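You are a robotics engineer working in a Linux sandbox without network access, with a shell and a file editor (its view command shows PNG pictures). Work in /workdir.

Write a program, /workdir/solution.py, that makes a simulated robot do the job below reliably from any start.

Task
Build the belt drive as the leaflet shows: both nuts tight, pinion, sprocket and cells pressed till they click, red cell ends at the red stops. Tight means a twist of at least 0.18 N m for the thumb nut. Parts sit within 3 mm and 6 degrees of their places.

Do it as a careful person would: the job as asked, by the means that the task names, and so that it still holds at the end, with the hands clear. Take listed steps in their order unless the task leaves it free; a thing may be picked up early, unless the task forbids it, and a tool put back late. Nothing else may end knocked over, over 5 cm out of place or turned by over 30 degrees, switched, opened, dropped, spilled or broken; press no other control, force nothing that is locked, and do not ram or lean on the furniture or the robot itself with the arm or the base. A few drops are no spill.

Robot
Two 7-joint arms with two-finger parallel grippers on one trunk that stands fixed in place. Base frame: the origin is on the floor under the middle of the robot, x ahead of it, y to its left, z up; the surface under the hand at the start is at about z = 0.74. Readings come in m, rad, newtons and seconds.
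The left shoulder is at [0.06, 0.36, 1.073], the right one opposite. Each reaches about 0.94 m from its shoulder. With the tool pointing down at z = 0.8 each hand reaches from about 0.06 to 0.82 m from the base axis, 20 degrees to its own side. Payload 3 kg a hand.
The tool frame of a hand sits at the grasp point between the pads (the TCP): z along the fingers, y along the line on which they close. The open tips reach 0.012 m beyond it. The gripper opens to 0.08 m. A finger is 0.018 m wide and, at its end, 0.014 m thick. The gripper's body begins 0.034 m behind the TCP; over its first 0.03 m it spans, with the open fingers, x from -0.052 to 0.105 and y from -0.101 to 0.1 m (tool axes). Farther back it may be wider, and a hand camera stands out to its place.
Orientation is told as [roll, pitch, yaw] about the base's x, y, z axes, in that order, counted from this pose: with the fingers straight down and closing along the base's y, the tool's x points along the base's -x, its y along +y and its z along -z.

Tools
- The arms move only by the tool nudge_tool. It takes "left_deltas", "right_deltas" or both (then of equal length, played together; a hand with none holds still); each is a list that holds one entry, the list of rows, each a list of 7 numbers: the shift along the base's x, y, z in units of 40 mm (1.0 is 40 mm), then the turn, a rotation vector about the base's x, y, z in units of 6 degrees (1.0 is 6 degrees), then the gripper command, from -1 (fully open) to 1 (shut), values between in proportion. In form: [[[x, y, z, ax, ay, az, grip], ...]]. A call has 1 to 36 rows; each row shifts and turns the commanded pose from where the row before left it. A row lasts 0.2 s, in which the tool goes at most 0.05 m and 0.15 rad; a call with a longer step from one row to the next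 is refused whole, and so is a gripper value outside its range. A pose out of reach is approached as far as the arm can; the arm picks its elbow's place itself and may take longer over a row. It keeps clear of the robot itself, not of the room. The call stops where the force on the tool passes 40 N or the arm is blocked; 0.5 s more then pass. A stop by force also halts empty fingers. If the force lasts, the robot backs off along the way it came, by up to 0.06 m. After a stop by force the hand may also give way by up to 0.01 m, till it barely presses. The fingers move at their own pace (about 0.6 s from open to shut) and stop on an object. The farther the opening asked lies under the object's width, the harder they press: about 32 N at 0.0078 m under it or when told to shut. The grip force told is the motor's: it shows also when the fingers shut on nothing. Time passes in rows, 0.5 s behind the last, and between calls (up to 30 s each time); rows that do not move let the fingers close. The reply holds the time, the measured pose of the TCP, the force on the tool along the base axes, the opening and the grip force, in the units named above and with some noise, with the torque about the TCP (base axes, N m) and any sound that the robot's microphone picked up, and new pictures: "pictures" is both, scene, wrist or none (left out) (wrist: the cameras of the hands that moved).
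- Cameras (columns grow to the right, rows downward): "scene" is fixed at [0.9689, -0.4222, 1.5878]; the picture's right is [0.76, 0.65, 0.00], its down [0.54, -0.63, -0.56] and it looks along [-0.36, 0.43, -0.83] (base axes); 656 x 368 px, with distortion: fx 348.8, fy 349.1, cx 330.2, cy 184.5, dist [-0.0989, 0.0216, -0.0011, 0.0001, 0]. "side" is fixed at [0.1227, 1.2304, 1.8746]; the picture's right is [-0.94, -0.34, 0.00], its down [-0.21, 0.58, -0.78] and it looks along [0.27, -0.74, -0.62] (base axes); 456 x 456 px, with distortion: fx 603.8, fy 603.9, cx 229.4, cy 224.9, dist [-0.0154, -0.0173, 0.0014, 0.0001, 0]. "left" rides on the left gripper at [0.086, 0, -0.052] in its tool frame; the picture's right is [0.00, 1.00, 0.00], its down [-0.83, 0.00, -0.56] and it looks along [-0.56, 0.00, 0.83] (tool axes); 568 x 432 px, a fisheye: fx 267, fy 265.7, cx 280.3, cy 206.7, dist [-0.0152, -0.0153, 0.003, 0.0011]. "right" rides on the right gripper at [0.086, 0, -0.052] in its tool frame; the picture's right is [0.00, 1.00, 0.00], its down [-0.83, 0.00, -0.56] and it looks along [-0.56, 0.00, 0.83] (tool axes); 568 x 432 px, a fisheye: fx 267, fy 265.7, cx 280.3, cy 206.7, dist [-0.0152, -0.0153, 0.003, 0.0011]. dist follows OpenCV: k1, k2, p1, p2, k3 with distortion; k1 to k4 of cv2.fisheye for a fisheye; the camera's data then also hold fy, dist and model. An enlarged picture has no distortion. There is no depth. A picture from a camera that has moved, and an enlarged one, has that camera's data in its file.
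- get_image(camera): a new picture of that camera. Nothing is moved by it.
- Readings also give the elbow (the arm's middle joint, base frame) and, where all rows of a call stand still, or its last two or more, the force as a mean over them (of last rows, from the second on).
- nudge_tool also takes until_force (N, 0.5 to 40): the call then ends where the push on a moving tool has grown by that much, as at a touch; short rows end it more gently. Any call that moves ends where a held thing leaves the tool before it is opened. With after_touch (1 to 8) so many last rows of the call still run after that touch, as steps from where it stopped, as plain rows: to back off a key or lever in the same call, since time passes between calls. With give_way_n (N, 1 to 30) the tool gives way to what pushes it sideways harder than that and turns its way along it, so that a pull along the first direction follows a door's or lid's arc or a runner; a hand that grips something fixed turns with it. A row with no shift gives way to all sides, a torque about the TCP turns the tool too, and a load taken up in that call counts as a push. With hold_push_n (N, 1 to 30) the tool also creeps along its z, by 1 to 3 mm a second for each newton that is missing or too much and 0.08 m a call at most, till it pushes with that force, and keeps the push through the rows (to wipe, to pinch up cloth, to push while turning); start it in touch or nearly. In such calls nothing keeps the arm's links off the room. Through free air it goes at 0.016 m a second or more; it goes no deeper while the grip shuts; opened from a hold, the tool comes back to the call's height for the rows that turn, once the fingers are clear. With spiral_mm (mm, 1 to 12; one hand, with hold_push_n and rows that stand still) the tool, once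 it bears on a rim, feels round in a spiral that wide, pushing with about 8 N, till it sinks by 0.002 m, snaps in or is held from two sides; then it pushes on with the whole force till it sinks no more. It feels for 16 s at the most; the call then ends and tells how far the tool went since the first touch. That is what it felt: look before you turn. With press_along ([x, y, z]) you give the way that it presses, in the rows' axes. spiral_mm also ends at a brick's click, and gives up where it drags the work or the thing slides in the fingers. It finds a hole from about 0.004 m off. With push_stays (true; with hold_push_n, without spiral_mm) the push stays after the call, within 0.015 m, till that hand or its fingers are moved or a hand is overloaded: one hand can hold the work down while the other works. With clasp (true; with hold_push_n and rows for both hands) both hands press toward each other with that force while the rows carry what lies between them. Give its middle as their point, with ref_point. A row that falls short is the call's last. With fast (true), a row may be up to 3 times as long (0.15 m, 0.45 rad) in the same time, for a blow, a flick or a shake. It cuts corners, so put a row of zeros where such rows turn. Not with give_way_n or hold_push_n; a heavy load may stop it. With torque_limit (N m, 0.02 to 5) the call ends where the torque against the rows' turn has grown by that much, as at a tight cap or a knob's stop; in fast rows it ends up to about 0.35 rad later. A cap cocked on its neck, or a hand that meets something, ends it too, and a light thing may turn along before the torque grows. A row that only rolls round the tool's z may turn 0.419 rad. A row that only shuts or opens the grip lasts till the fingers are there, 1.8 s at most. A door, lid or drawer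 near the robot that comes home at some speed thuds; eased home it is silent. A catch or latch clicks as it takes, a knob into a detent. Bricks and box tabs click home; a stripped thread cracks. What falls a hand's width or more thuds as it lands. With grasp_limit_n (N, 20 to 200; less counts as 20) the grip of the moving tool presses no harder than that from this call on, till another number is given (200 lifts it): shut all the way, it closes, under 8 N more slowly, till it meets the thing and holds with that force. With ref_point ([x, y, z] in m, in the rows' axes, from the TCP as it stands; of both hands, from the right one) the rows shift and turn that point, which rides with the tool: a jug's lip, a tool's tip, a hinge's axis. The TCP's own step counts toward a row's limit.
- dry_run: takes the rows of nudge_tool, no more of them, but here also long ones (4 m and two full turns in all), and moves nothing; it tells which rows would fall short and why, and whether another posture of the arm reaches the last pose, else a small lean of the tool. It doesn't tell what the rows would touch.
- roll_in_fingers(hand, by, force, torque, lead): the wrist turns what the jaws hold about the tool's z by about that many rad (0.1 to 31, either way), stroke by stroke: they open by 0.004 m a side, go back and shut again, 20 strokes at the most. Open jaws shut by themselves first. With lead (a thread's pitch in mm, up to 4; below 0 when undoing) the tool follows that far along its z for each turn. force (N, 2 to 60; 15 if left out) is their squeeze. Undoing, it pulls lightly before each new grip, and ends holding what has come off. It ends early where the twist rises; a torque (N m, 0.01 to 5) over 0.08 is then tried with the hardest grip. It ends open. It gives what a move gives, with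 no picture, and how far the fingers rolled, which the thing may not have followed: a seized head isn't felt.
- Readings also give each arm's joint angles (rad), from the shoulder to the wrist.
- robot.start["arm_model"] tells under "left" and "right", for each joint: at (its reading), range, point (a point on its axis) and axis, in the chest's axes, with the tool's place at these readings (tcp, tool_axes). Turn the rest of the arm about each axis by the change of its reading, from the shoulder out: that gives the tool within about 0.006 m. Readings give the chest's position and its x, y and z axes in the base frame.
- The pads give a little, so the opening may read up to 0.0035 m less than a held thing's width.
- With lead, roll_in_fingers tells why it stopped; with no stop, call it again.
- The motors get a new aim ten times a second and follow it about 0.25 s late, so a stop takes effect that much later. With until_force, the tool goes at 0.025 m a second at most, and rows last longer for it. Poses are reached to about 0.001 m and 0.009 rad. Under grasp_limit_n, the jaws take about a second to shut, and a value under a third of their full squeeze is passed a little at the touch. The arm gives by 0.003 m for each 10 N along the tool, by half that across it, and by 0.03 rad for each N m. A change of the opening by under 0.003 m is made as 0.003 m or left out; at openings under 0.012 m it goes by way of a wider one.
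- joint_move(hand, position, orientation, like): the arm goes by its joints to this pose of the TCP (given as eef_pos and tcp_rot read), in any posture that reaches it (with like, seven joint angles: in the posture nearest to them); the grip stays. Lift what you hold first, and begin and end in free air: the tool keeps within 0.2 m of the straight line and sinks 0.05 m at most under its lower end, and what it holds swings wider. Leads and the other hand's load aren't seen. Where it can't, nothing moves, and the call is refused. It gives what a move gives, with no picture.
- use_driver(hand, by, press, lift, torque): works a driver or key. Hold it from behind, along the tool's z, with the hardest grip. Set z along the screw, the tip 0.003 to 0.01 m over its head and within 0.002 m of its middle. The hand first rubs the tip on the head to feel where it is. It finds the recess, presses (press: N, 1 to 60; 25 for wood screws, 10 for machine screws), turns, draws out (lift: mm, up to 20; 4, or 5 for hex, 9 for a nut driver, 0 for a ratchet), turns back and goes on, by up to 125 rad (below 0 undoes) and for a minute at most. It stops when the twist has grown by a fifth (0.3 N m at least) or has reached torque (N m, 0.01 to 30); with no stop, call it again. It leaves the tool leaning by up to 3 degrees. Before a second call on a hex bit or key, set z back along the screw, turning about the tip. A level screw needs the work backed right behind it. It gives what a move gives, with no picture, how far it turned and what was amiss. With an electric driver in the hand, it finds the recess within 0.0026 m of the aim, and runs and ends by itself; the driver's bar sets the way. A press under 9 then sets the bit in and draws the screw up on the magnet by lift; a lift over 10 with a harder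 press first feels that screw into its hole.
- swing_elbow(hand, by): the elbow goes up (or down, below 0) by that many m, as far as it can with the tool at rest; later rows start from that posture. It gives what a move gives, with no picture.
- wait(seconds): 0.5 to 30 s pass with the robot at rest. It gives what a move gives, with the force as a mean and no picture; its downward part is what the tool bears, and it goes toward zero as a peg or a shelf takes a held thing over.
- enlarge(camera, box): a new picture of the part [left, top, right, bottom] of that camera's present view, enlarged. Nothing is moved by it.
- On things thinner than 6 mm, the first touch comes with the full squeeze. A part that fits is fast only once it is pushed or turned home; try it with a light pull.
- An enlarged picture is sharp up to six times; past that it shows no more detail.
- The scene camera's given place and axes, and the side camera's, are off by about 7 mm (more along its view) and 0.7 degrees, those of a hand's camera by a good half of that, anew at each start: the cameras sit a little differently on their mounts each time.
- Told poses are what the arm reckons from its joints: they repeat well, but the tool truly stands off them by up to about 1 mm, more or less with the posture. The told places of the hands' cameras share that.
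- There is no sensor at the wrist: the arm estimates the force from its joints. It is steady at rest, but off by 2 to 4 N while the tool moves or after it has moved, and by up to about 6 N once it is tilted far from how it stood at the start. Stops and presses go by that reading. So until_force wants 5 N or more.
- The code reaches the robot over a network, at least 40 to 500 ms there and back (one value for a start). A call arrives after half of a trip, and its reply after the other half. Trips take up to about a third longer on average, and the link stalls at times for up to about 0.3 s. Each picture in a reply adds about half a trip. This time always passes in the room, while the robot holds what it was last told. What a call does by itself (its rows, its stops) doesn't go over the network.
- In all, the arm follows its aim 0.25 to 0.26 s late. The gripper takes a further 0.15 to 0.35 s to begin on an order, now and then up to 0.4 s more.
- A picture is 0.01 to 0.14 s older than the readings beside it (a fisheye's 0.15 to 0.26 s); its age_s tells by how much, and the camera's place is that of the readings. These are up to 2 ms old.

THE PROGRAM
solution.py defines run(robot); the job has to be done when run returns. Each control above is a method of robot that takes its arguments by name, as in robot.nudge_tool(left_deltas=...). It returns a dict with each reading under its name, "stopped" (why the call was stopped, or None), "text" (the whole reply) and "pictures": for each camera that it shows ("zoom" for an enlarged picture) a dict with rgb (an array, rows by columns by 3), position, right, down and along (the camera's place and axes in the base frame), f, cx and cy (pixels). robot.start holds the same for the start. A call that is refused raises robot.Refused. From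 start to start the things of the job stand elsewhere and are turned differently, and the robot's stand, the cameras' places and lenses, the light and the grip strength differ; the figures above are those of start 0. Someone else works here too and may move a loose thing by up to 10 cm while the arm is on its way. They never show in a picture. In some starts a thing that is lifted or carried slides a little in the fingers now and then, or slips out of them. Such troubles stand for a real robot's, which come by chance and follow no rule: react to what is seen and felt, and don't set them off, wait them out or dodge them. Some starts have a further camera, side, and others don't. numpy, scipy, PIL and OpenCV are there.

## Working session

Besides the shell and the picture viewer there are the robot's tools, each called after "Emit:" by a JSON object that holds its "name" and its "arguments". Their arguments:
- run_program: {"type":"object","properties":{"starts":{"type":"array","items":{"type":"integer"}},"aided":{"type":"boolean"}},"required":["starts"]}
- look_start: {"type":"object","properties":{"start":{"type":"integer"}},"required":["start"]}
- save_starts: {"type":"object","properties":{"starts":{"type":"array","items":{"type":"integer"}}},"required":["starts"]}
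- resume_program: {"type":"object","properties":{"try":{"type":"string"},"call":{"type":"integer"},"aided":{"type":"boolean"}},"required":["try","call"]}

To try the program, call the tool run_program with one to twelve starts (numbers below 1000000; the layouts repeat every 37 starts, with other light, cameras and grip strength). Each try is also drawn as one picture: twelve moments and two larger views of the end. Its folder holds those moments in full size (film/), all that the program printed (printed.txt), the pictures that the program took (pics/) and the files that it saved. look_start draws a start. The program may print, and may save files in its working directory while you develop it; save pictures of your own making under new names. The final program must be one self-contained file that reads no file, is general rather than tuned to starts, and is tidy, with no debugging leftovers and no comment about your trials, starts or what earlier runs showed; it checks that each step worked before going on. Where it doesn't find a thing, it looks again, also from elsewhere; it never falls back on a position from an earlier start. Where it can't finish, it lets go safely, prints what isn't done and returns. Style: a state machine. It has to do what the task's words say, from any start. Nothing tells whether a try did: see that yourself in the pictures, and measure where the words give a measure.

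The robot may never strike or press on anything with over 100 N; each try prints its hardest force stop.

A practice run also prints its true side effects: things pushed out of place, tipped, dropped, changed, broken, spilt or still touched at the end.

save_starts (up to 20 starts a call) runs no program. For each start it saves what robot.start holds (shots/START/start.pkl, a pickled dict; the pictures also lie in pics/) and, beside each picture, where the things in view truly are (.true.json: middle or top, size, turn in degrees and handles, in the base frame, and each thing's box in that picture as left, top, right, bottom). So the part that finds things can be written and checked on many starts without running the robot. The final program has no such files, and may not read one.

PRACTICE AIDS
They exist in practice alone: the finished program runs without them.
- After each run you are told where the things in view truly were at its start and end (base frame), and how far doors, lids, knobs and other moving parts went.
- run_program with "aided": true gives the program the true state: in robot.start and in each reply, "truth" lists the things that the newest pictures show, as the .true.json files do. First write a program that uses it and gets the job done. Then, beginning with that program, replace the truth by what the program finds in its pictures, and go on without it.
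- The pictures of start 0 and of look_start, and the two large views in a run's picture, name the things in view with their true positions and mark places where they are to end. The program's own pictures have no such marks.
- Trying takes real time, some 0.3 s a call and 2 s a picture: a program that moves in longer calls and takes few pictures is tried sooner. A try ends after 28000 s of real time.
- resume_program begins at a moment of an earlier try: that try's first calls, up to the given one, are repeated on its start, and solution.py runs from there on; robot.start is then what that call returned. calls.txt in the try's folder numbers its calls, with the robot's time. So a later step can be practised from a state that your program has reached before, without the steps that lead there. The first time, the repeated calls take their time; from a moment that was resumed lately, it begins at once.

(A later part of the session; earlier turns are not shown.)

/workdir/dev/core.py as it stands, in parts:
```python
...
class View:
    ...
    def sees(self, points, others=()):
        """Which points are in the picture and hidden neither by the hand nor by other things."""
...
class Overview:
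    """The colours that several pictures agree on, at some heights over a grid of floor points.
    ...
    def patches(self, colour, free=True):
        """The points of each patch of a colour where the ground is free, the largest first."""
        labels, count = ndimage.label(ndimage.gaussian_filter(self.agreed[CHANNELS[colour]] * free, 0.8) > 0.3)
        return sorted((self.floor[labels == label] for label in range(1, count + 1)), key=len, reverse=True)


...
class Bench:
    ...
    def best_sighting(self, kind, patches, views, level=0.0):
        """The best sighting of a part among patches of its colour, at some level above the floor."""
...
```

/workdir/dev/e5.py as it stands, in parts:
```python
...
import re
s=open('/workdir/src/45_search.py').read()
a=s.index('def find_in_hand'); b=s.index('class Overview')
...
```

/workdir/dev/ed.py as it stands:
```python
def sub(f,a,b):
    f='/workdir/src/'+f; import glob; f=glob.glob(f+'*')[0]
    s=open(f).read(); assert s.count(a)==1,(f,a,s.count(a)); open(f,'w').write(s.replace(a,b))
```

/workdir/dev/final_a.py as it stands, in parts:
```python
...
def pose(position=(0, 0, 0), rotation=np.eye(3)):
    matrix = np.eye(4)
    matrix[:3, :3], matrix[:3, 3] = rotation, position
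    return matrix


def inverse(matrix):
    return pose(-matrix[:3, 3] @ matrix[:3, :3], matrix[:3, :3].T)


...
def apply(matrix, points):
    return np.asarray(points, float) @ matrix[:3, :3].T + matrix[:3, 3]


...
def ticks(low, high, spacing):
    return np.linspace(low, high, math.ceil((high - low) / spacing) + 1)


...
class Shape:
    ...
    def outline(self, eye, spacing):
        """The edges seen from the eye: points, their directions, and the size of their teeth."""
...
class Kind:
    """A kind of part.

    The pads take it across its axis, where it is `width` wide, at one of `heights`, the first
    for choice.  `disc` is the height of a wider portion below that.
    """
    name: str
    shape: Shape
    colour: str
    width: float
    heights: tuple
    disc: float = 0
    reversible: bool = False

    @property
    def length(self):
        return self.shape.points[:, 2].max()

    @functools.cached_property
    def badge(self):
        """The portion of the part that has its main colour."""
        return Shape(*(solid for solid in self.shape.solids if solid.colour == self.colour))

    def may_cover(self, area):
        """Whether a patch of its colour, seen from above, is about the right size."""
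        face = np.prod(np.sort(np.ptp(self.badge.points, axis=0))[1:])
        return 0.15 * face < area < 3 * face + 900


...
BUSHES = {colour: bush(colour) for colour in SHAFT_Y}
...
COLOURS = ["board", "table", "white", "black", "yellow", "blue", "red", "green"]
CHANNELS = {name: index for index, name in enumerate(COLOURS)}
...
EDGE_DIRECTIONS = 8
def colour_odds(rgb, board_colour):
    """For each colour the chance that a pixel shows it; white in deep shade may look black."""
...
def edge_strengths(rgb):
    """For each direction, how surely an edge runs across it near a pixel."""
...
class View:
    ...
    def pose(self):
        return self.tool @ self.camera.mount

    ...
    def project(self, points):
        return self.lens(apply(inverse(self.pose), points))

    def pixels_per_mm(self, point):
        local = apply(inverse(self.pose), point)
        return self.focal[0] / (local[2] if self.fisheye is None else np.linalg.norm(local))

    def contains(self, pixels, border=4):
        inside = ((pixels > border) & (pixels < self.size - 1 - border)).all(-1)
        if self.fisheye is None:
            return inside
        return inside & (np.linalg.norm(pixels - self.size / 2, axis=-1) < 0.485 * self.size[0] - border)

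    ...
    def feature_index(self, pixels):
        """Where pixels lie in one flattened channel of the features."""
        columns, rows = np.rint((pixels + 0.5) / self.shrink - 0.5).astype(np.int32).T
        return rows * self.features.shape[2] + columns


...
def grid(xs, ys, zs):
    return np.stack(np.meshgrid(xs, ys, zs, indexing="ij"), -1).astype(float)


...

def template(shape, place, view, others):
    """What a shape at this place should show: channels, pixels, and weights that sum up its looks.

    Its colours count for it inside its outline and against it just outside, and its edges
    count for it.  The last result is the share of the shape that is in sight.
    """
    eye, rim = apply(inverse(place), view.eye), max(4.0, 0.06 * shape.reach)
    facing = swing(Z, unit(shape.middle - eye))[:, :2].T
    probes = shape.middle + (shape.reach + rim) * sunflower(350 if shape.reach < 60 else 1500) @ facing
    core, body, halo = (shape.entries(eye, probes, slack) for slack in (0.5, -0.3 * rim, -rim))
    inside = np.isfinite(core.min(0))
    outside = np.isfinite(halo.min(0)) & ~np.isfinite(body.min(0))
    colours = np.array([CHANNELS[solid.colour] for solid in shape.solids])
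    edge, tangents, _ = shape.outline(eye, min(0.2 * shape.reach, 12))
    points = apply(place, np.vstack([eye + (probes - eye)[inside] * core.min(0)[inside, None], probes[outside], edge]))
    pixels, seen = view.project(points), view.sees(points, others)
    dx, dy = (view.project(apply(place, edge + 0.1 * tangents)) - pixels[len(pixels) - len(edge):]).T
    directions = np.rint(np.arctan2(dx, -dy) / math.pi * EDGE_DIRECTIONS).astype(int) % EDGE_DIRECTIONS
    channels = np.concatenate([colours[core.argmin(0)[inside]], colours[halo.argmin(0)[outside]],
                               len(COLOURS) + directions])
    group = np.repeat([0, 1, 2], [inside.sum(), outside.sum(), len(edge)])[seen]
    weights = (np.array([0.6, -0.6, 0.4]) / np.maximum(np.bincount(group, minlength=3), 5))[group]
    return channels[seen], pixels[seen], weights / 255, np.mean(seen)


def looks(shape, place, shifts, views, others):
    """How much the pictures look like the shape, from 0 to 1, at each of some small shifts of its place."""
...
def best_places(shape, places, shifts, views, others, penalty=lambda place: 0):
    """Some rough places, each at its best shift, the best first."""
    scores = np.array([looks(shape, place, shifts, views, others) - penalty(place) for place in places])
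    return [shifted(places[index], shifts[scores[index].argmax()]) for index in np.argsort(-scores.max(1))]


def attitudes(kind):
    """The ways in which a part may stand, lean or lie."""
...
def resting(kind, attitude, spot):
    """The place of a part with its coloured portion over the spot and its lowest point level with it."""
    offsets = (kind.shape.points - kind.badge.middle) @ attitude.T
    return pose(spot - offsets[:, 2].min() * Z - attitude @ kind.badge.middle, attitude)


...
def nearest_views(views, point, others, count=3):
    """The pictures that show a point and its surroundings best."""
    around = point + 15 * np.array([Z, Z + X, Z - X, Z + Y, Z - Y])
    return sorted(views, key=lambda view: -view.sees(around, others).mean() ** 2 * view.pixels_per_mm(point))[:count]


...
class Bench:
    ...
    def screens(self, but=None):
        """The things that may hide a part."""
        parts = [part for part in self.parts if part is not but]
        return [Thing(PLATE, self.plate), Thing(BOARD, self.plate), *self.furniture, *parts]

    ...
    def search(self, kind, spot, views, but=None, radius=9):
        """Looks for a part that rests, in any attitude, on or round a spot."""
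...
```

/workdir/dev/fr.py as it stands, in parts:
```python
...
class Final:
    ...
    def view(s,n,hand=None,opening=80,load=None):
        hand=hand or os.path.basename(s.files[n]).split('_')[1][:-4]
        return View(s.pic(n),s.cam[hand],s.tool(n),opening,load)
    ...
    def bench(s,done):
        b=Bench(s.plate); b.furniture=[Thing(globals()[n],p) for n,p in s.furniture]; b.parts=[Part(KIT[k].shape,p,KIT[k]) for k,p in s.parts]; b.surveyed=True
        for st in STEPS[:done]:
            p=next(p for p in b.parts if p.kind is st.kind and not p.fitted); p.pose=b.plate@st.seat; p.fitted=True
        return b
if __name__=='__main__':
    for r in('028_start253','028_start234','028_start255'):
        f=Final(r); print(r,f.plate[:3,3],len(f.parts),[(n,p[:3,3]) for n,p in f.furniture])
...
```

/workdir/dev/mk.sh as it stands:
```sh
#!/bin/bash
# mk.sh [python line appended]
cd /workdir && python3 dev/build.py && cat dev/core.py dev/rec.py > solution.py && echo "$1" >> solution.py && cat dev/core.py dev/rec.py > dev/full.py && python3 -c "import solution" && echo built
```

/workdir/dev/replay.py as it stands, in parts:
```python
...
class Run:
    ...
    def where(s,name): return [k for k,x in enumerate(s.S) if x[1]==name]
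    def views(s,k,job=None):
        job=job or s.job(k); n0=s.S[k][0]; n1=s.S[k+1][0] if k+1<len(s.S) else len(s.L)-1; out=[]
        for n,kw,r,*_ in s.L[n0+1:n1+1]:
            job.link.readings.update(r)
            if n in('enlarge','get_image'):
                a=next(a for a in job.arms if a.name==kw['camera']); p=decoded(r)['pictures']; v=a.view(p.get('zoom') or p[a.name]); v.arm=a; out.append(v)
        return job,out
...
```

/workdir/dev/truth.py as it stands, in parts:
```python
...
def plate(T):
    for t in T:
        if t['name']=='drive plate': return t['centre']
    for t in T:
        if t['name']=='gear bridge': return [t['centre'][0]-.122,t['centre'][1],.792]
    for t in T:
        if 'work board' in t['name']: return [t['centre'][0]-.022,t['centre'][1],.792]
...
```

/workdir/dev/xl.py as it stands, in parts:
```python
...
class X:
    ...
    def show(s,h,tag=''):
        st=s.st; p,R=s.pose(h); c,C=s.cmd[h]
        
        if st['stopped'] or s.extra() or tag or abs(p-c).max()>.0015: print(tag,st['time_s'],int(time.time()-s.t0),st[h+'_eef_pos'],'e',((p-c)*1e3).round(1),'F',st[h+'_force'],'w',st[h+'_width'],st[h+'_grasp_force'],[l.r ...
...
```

View /workdir/pics/x.png

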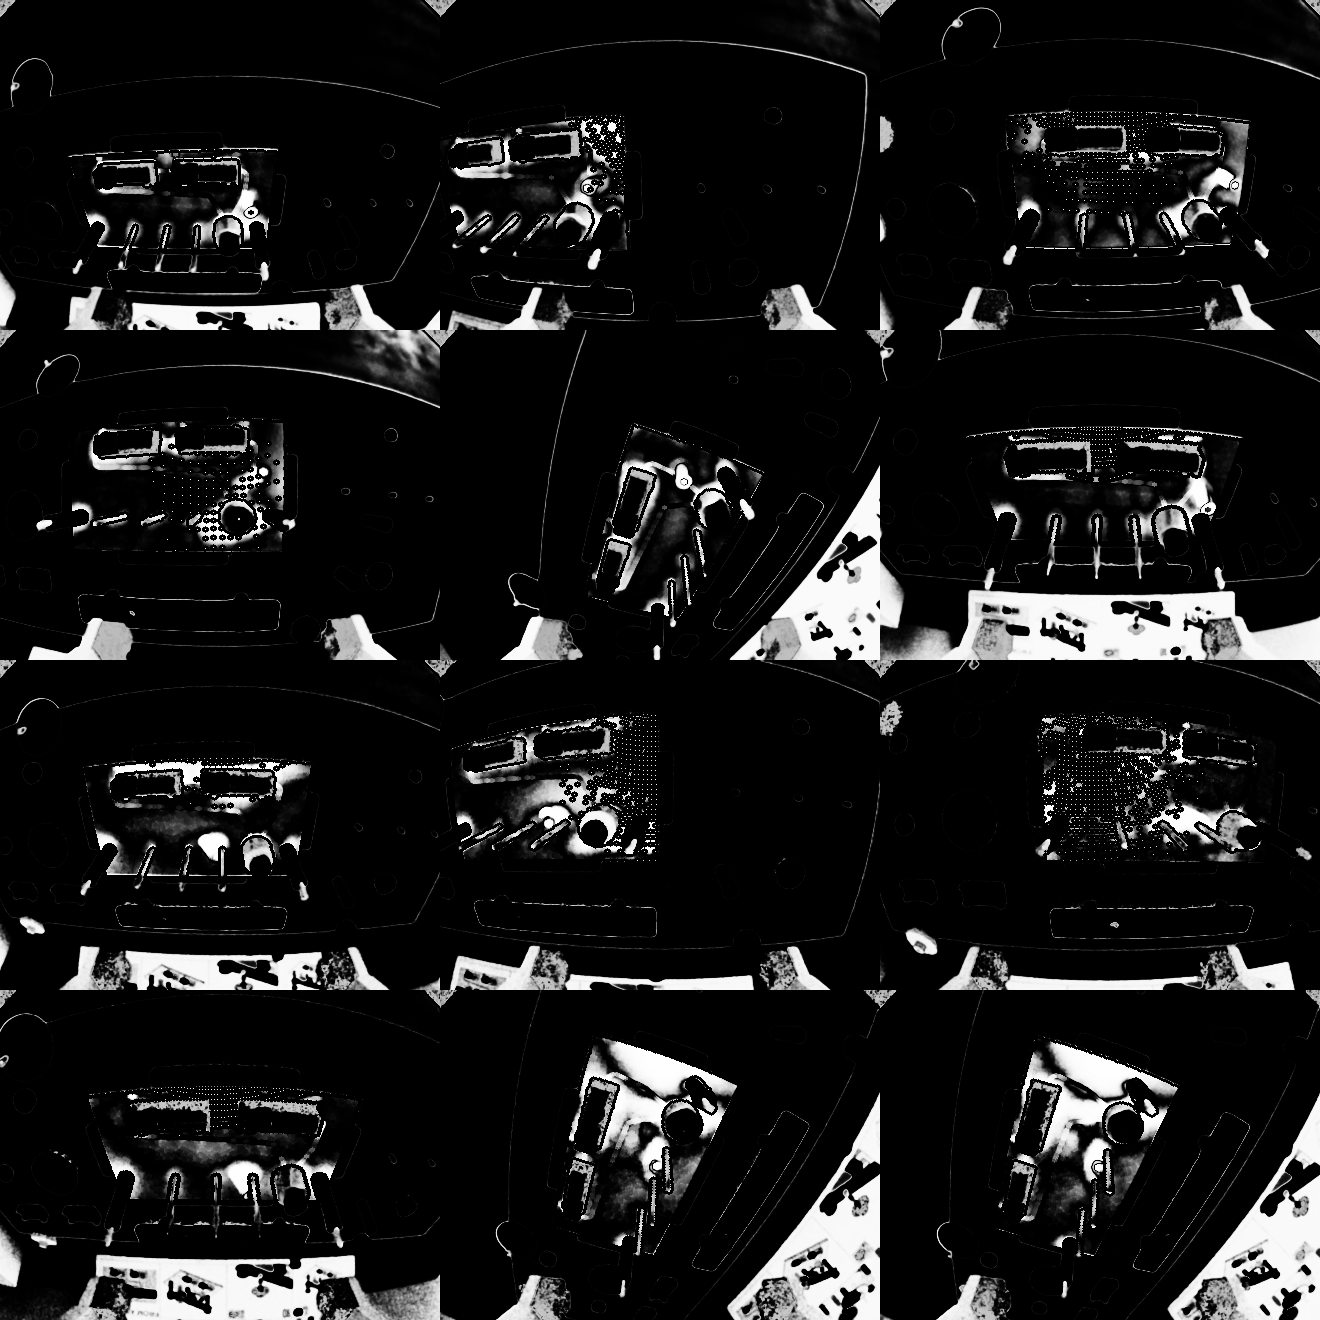

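```bash
cd /workdir/dev; cat > e6.py <<'EOF'
from ed import sub
sub('30_camera','''    @functools.cached_property
    def features(self):
        """Colour odds and edge strengths, from 0 to 255, at a coarser scale if the picture is enlarged."""
        small = cv2.resize(self.rgb, None, fx=1 / self.shrink, fy=1 / self.shrink, interpolation=cv2.INTER_AREA)
        smooth = cv2.GaussianBlur(small.astype(np.float32), (0, 0), 0.7)
        return (255 * np.array(colour_odds(smooth, self.camera.board_colour) + edge_strengths(smooth))).astype(np.uint8)
''','''    def features_of(self, rgb):
        """Colour odds and edge strengths, from 0 to 255, at a coarser scale if the picture is enlarged."""
        small = cv2.resize(rgb, None, fx=1 / self.shrink, fy=1 / self.shrink, interpolation=cv2.INTER_AREA)
        smooth = cv2.GaussianBlur(small.astype(np.float32), (0, 0), 0.7)
        return (255 * np.array(colour_odds(smooth, self.camera.board_colour) + edge_strengths(smooth))).astype(np.uint8)

    @functools.cached_property
    def features(self):
        return self.features_of(self.rgb)
''')
sub('45_search','''def template(shape, place, view, others):''','''def edge_channels(view, points, tangents):
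    """The channels of the features in which edges with these directions show."""
    dx, dy = (view.project(points + 0.1 * tangents) - view.project(points)).T
    return len(COLOURS) + np.rint(np.arctan2(dx, -dy) / math.pi * EDGE_DIRECTIONS).astype(int) % EDGE_DIRECTIONS


def template(shape, place, view, others):''')
sub('45_search','''    dx, dy = (view.project(apply(place, edge + 0.1 * tangents)) - pixels[len(pixels) - len(edge):]).T
    directions = np.rint(np.arctan2(dx, -dy) / math.pi * EDGE_DIRECTIONS).astype(int) % EDGE_DIRECTIONS
    channels = np.concatenate([colours[core.argmin(0)[inside]], colours[halo.argmin(0)[outside]],
                               len(COLOURS) + directions])
''','''    channels = np.concatenate([colours[core.argmin(0)[inside]], colours[halo.argmin(0)[outside]],
                               edge_channels(view, apply(place, edge), tangents @ place[:3, :3].T)])
''')
EOF
python3 e6.py; cd ..; dev/mk.sh; cp dev/final_a.py solution.py; cd dev; cat > t_w2.py <<'EOF'
from fr import *
import copy,time
def unexplained(b,view,but=None):
    def square(size): return np.ones((2*round(size*scale/2)+1,)*2)
    top=apply(b.plate,grid(ticks(-60,60,3),ticks(-102,102,3),[0]).reshape(-1,3)); seen=view.contains(view.project(top))
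    scale=np.median([view.pixels_per_mm(p) for p in top[seen][::20]]) if seen.any() else 1
    v=copy.copy(view); v.features=F=view.features_of(cv2.morphologyEx(view.rgb,cv2.MORPH_CLOSE,square(2.5)))
    scale/=view.shrink
    known=np.zeros(F.shape,np.uint8)
    for thing in b.screens(but):
        pts,tan,_=thing.shape.outline(apply(inverse(thing.pose),view.eye),1.0); pts=apply(thing.pose,pts); tan=tan@thing.pose[:3,:3].T
        ok=view.contains(view.project(pts)); ch=edge_channels(view,pts[ok],tan[ok]); idx=view.feature_index(view.project(pts[ok]))
        for d in (-1,0,1): known.reshape(len(F),-1)[len(COLOURS)+(ch-len(COLOURS)+d)%EDGE_DIRECTIONS,idx]=1
    known[CHANNELS['white']].flat[view.feature_index(view.project(top[seen]))]=1
    for k in range(len(F)): F[k]*=1-cv2.dilate(known[k],square(2+4/scale if k>=len(COLOURS) else 6))
    return v
def sweep(b,kind,views,top=5):
    steps=ticks(-10,10,2); shifts=grid(steps,steps,[0]).reshape(-1,3)
    spots=apply(b.plate,grid(ticks(-50,50,20),ticks(-90,90,20),[0]).reshape(-1,3))
    places=[resting(kind,a,s) for s in spots for a in attitudes(kind) if min(abs(a[2,2]),1-abs(a[2,2]))<1e-6]
    return best_places(kind.shape,places,shifts,views,b.screens())[:top]
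if __name__=='__main__':
  ims=[]
  for run,ns,P in (('028_start234',(368,370,372),(-10,78,13)),('028_start234',(412,414,416,427,429,432),(-10,78,13)),('028_start253',(372,374,376),(19,15,13)),('028_start253',(407,432,470),(19,15,13))):
    f=Final(run); b=f.bench(4); kind=BUSHES['white']; b.parts=[p for p in b.parts if p.kind is not kind]
    t=time.time(); views=[unexplained(b,f.view(n)) for n in ns]; ims.append(np.hstack([np.dstack([v.features[2],v.features[8:].max(0),v.features[8:].max(0)])[40:300,60:500] for v in views[:3]]))
    st=sweep(b,kind,views); print(run,ns,'%.1fs'%(time.time()-t))
    for p in st:
        m=apply(p,kind.shape.middle); spot=np.array([*m[:2],b.plate[2,3]]); s=b.search(kind,spot,nearest_views(views,spot,b.screens()))
        print('  %.2f'%looks(kind.shape,p,np.zeros((1,3)),views,b.screens())[0],F_(apply(inverse(b.plate),m)),'-> %.2f'%s.score,F_(apply(inverse(b.plate)@s.pose,kind.shape.middle)),F_(s.pose[:3,2]))
  cv2.imwrite('/workdir/pics/x.png',np.vstack(ims))
EOF
python3 t_w2.py
```

```text
built
028_start234 (368, 370, 372) 7.3s
  0.30 (-10.0,78.0,13.0) -> 0.42 (-9.8,77.8,11.0) (-0.0,0.0,1.0)
  0.23 (-10.0,80.0,13.0) -> 0.42 (-9.6,77.7,11.0) (0.0,0.0,1.0)
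  0.05 (22.0,-92.0,13.0) -> 0.31 (26.7,-89.1,12.4) (0.0,-0.0,1.0)
  0.23 (4.0,70.0,5.9) -> 0.32 (-2.9,79.3,14.9) (-0.6,-0.1,0.8)
  0.22 (6.0,66.0,5.9) -> 0.28 (-3.1,74.5,4.1) (-0.9,0.3,-0.0)
028_start234 (412, 414, 416, 427, 429, 432) 14.5s
  0.29 (-10.0,78.0,13.0) -> 0.40 (-9.9,77.3,12.7) (-0.0,0.0,1.0)
  0.24 (-10.0,80.0,13.0) -> 0.40 (-9.8,77.2,12.7) (-0.0,0.0,1.0)
  0.14 (0.0,72.0,5.9) -> 0.41 (-9.7,77.2,12.6) (-0.0,0.0,1.0)
  0.17 (0.0,74.0,5.9) -> 0.40 (-9.6,77.2,12.7) (-0.0,0.0,1.0)
  0.13 (-0.0,68.0,5.9) -> 0.40 (-9.6,77.2,12.7) (-0.0,0.0,1.0)
028_start253 (372, 374, 376) 6.9s
  0.05 (22.0,-92.0,13.0) -> 0.27 (27.2,-91.7,20.7) (-0.0,0.2,1.0)
  0.06 (36.0,80.0,5.9) -> 0.19 (36.2,86.0,16.0) (-0.8,0.2,0.6)
  0.12 (22.0,100.0,5.9) -> 0.27 (14.6,107.6,-6.7) (1.0,-0.0,0.0)
  0.20 (24.0,14.0,5.9) -> 0.42 (18.4,15.5,13.5) (0.1,0.4,0.9)
  0.18 (20.0,20.0,13.0) -> 0.42 (18.4,15.5,13.5) (0.1,0.4,0.9)
028_start253 (407, 432, 470) 6.9s
  0.18 (20.0,100.0,5.9) -> 0.29 (19.6,100.3,7.1) (-0.0,1.0,-0.0)
  0.19 (-30.0,-40.0,5.9) -> 0.36 (-30.3,-39.1,4.8) (1.0,-0.1,0.0)
  0.20 (-28.0,20.0,5.9) -> 0.30 (-28.6,15.9,15.7) (1.0,-0.1,0.0)
  0.09 (20.0,86.0,13.0) -> 0.21 (24.1,77.5,12.8) (-0.3,0.9,-0.5)
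  0.19 (-30.0,-40.0,5.9) -> 0.36 (-30.3,-39.0,4.9) (1.0,-0.1,0.0)
```

View /workdir/pics/x.png

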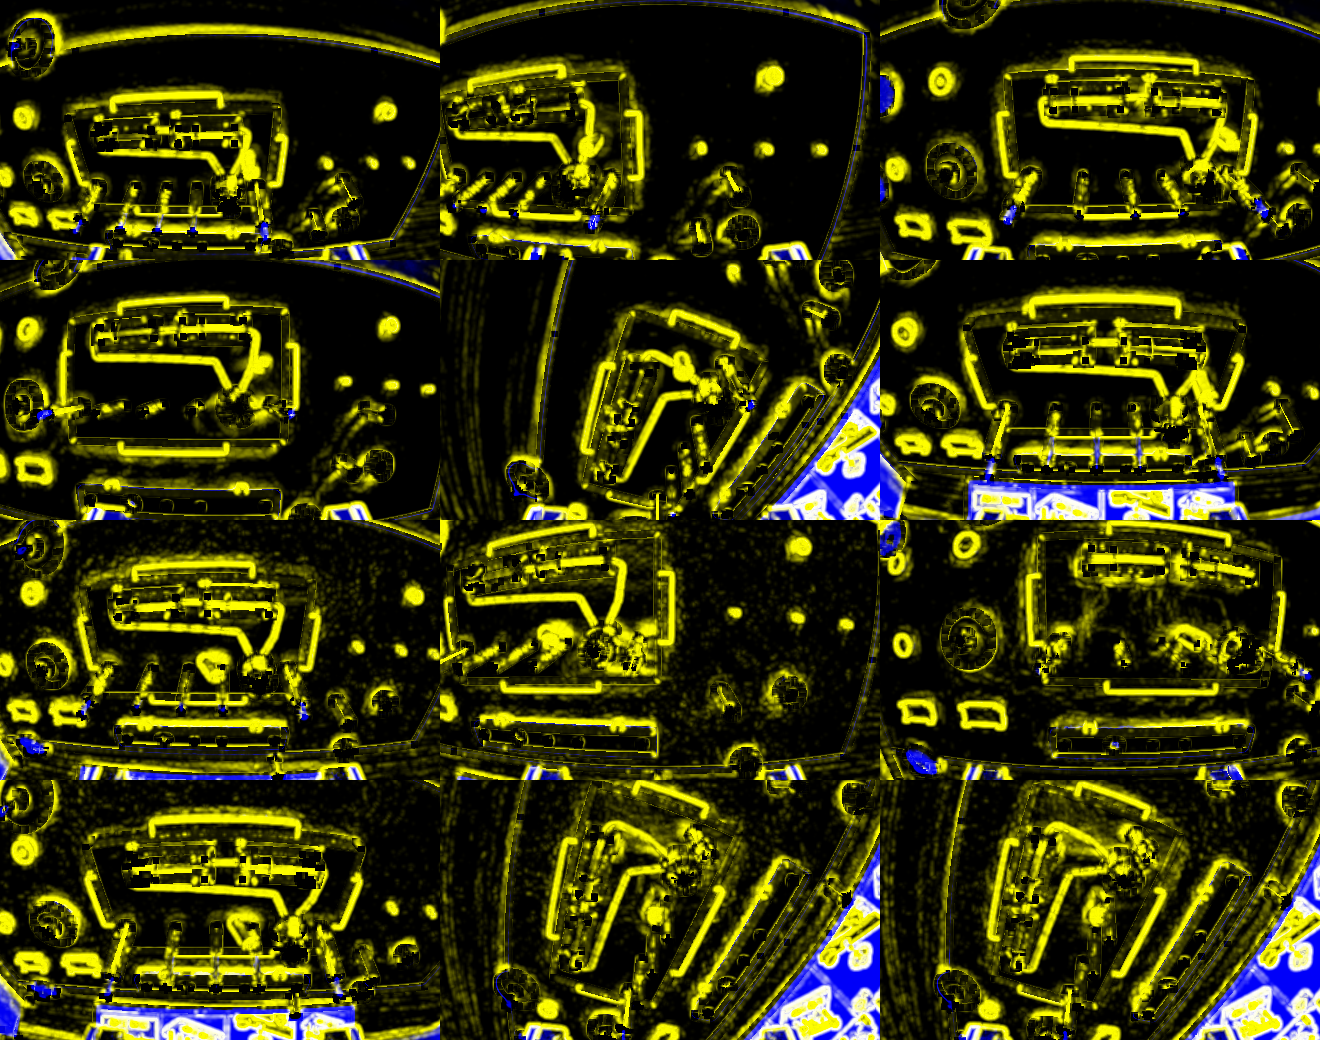

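```bash
cd /workdir/dev; cat > t_w2.py <<'EOF'
from fr import *
import copy,time
def unexplained(b,view,but=None):
    def square(size): return np.ones((2*round(size*scale/2)+1,)*2)
    def smooth(image,size): return cv2.GaussianBlur(image,(0,0),size*scale)
    top=apply(b.plate,grid(ticks(-59,59,1),ticks(-101,101,1),[0.5]).reshape(-1,3)); top=top[view.sees(top,b.screens(but))]
    scale=np.median([view.pixels_per_mm(p) for p in top[::100]])/view.shrink
    size=view.features.shape[1:]; bare=np.zeros(size,np.float32); bare.flat[view.feature_index(view.project(top))]=1
    bare=cv2.dilate(bare,square(2)); inner=cv2.erode(bare,square(5.5))
    grey=cv2.resize(view.rgb.mean(2,dtype=np.float32),size[::-1],interpolation=cv2.INTER_AREA)
    shade=np.log(cv2.morphologyEx(grey,cv2.MORPH_CLOSE,square(3.5))+10)
    contrast=inner*(shade-smooth(shade*inner,4)/(smooth(inner,4)+1e-6))
    v=copy.copy(view); v.features=F=view.features.copy(); near=cv2.dilate(bare,square(24))>0
    F[CHANNELS['white']]=np.where(near,255*np.clip(smooth(abs(contrast),1)/0.06-0.3,0,1),F[CHANNELS['white']])
    F[len(COLOURS):]=np.where(near,255*np.array(edge_strengths(np.dstack([160*np.exp(contrast)]*3))),F[len(COLOURS):])
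    return v
def sweep(b,kind,views,top=4):
    steps=ticks(-10,10,2); shifts=grid(steps,steps,[0]).reshape(-1,3)
    spots=apply(b.plate,grid(ticks(-50,50,20),ticks(-90,90,20),[0]).reshape(-1,3))
    places=[resting(kind,a,s) for s in spots for a in attitudes(kind) if min(abs(a[2,2]),1-abs(a[2,2]))<1e-6]
    return best_places(kind.shape,places,shifts,views,b.screens())[:top]
if __name__=='__main__':
  ims=[]
  for run,ns,P in (('028_start234',(368,370,372),(-10,78,13)),('028_start234',(412,414,416,427,429,432),(-10,78,13)),('028_start253',(372,374,376),(19,15,13)),('028_start253',(407,432,470),(19,15,13))):
    f=Final(run); b=f.bench(4); kind=BUSHES['white']; b.parts=[p for p in b.parts if p.kind is not kind]
    t=time.time(); views=[unexplained(b,f.view(n)) for n in ns]; ims.append(np.hstack([np.dstack([v.features[2],v.features[8:].max(0),v.features[8:].max(0)])[40:300,60:500] for v in views[:3]]))
    print(run,ns,'%.1fs'%(time.time()-t))
    steps=np.arange(-124,125,4); ov=Overview(views,apply(b.plate,grid(steps,steps,[1])),(5,13),b.screens()); pt=ov.patches('white')
    print('  patches',[(len(p),F_(apply(inverse(b.plate),p.mean(0))[:2])) for p in pt[:6]])
    s=b.best_sighting(kind,pt,views,1); print('  %.2f'%s.score,s.pose is not None and F_(apply(inverse(b.plate)@s.pose,kind.shape.middle)))
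    for p in sweep(b,kind,views):
        m=apply(p,kind.shape.middle); spot=np.array([*m[:2],b.plate[2,3]]); s=b.search(kind,spot,nearest_views(views,spot,b.screens()))
        print('  %.2f'%looks(kind.shape,p,np.zeros((1,3)),views,b.screens())[0],F_(apply(inverse(b.plate),m)),'-> %.2f'%s.score,F_(apply(inverse(b.plate)@s.pose,kind.shape.middle)),F_(s.pose[:3,2]))
  cv2.imwrite('/workdir/pics/x.png',np.vstack(ims))
EOF
python3 t_w2.py
```

```text
028_start234 (368, 370, 372) 1.2s
  patches [(39, '(-9.7,75.5)')]
  0.57 (-9.6,77.7,11.0)
  0.55 (-10.0,78.0,13.0) -> 0.57 (-9.6,77.7,11.0) (0.0,0.0,1.0)
  0.42 (-10.0,80.0,13.0) -> 0.57 (-9.6,77.7,11.0) (0.0,0.0,1.0)
  0.39 (-6.0,74.0,5.9) -> 0.57 (-9.7,77.7,11.0) (0.0,0.0,1.0)
  0.39 (0.0,78.0,5.9) -> 0.57 (-9.6,77.7,11.0) (0.0,0.0,1.0)
028_start234 (412, 414, 416, 427, 429, 432) 2.3s
  patches [(44, '(-9.0,75.3)')]
  0.62 (-9.6,77.3,12.7)
  0.55 (-10.0,76.0,13.0) -> 0.60 (-9.7,77.0,12.5) (-0.0,0.0,1.0)
  0.42 (-6.0,80.0,5.9) -> 0.60 (-9.7,77.0,12.5) (-0.0,0.0,1.0)
  0.43 (-10.0,80.0,13.0) -> 0.61 (-9.8,77.2,12.7) (-0.0,0.0,1.0)
  0.42 (-6.0,80.0,5.9) -> 0.60 (-9.7,77.0,12.5) (-0.0,0.0,1.0)
028_start253 (372, 374, 376) 1.1s
  patches [(47, '(17.4,13.8)'), (1, '(16.0,-84.0)')]
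  0.54 (18.4,15.5,13.5)
  0.50 (22.0,12.0,5.9) -> 0.53 (18.4,15.5,13.5) (0.1,0.4,0.9)
  0.50 (20.0,12.0,5.9) -> 0.53 (18.4,15.5,13.5) (0.1,0.4,0.9)
  0.41 (20.0,16.0,13.0) -> 0.50 (18.0,14.6,11.6) (0.1,0.4,0.9)
  0.39 (20.0,14.0,5.9) -> 0.52 (18.4,15.5,13.5) (0.1,0.4,0.9)
028_start253 (407, 432, 470) 1.1s
  patches [(35, '(17.0,16.6)'), (1, '(-36.0,72.0)'), (1, '(4.0,64.0)'), (1, '(16.0,88.0)')]
  0.56 (17.7,15.8,14.4)
  0.47 (20.0,16.0,13.0) -> 0.56 (17.7,15.8,14.4) (0.1,0.5,0.9)
  0.50 (18.0,20.0,13.0) -> 0.56 (17.8,15.8,14.3) (0.1,0.5,0.9)
  0.50 (18.0,20.0,13.0) -> 0.56 (17.8,15.8,14.3) (0.1,0.5,0.9)
  0.45 (20.0,20.0,13.0) -> 0.56 (17.7,15.8,14.4) (0.1,0.5,0.9)
```

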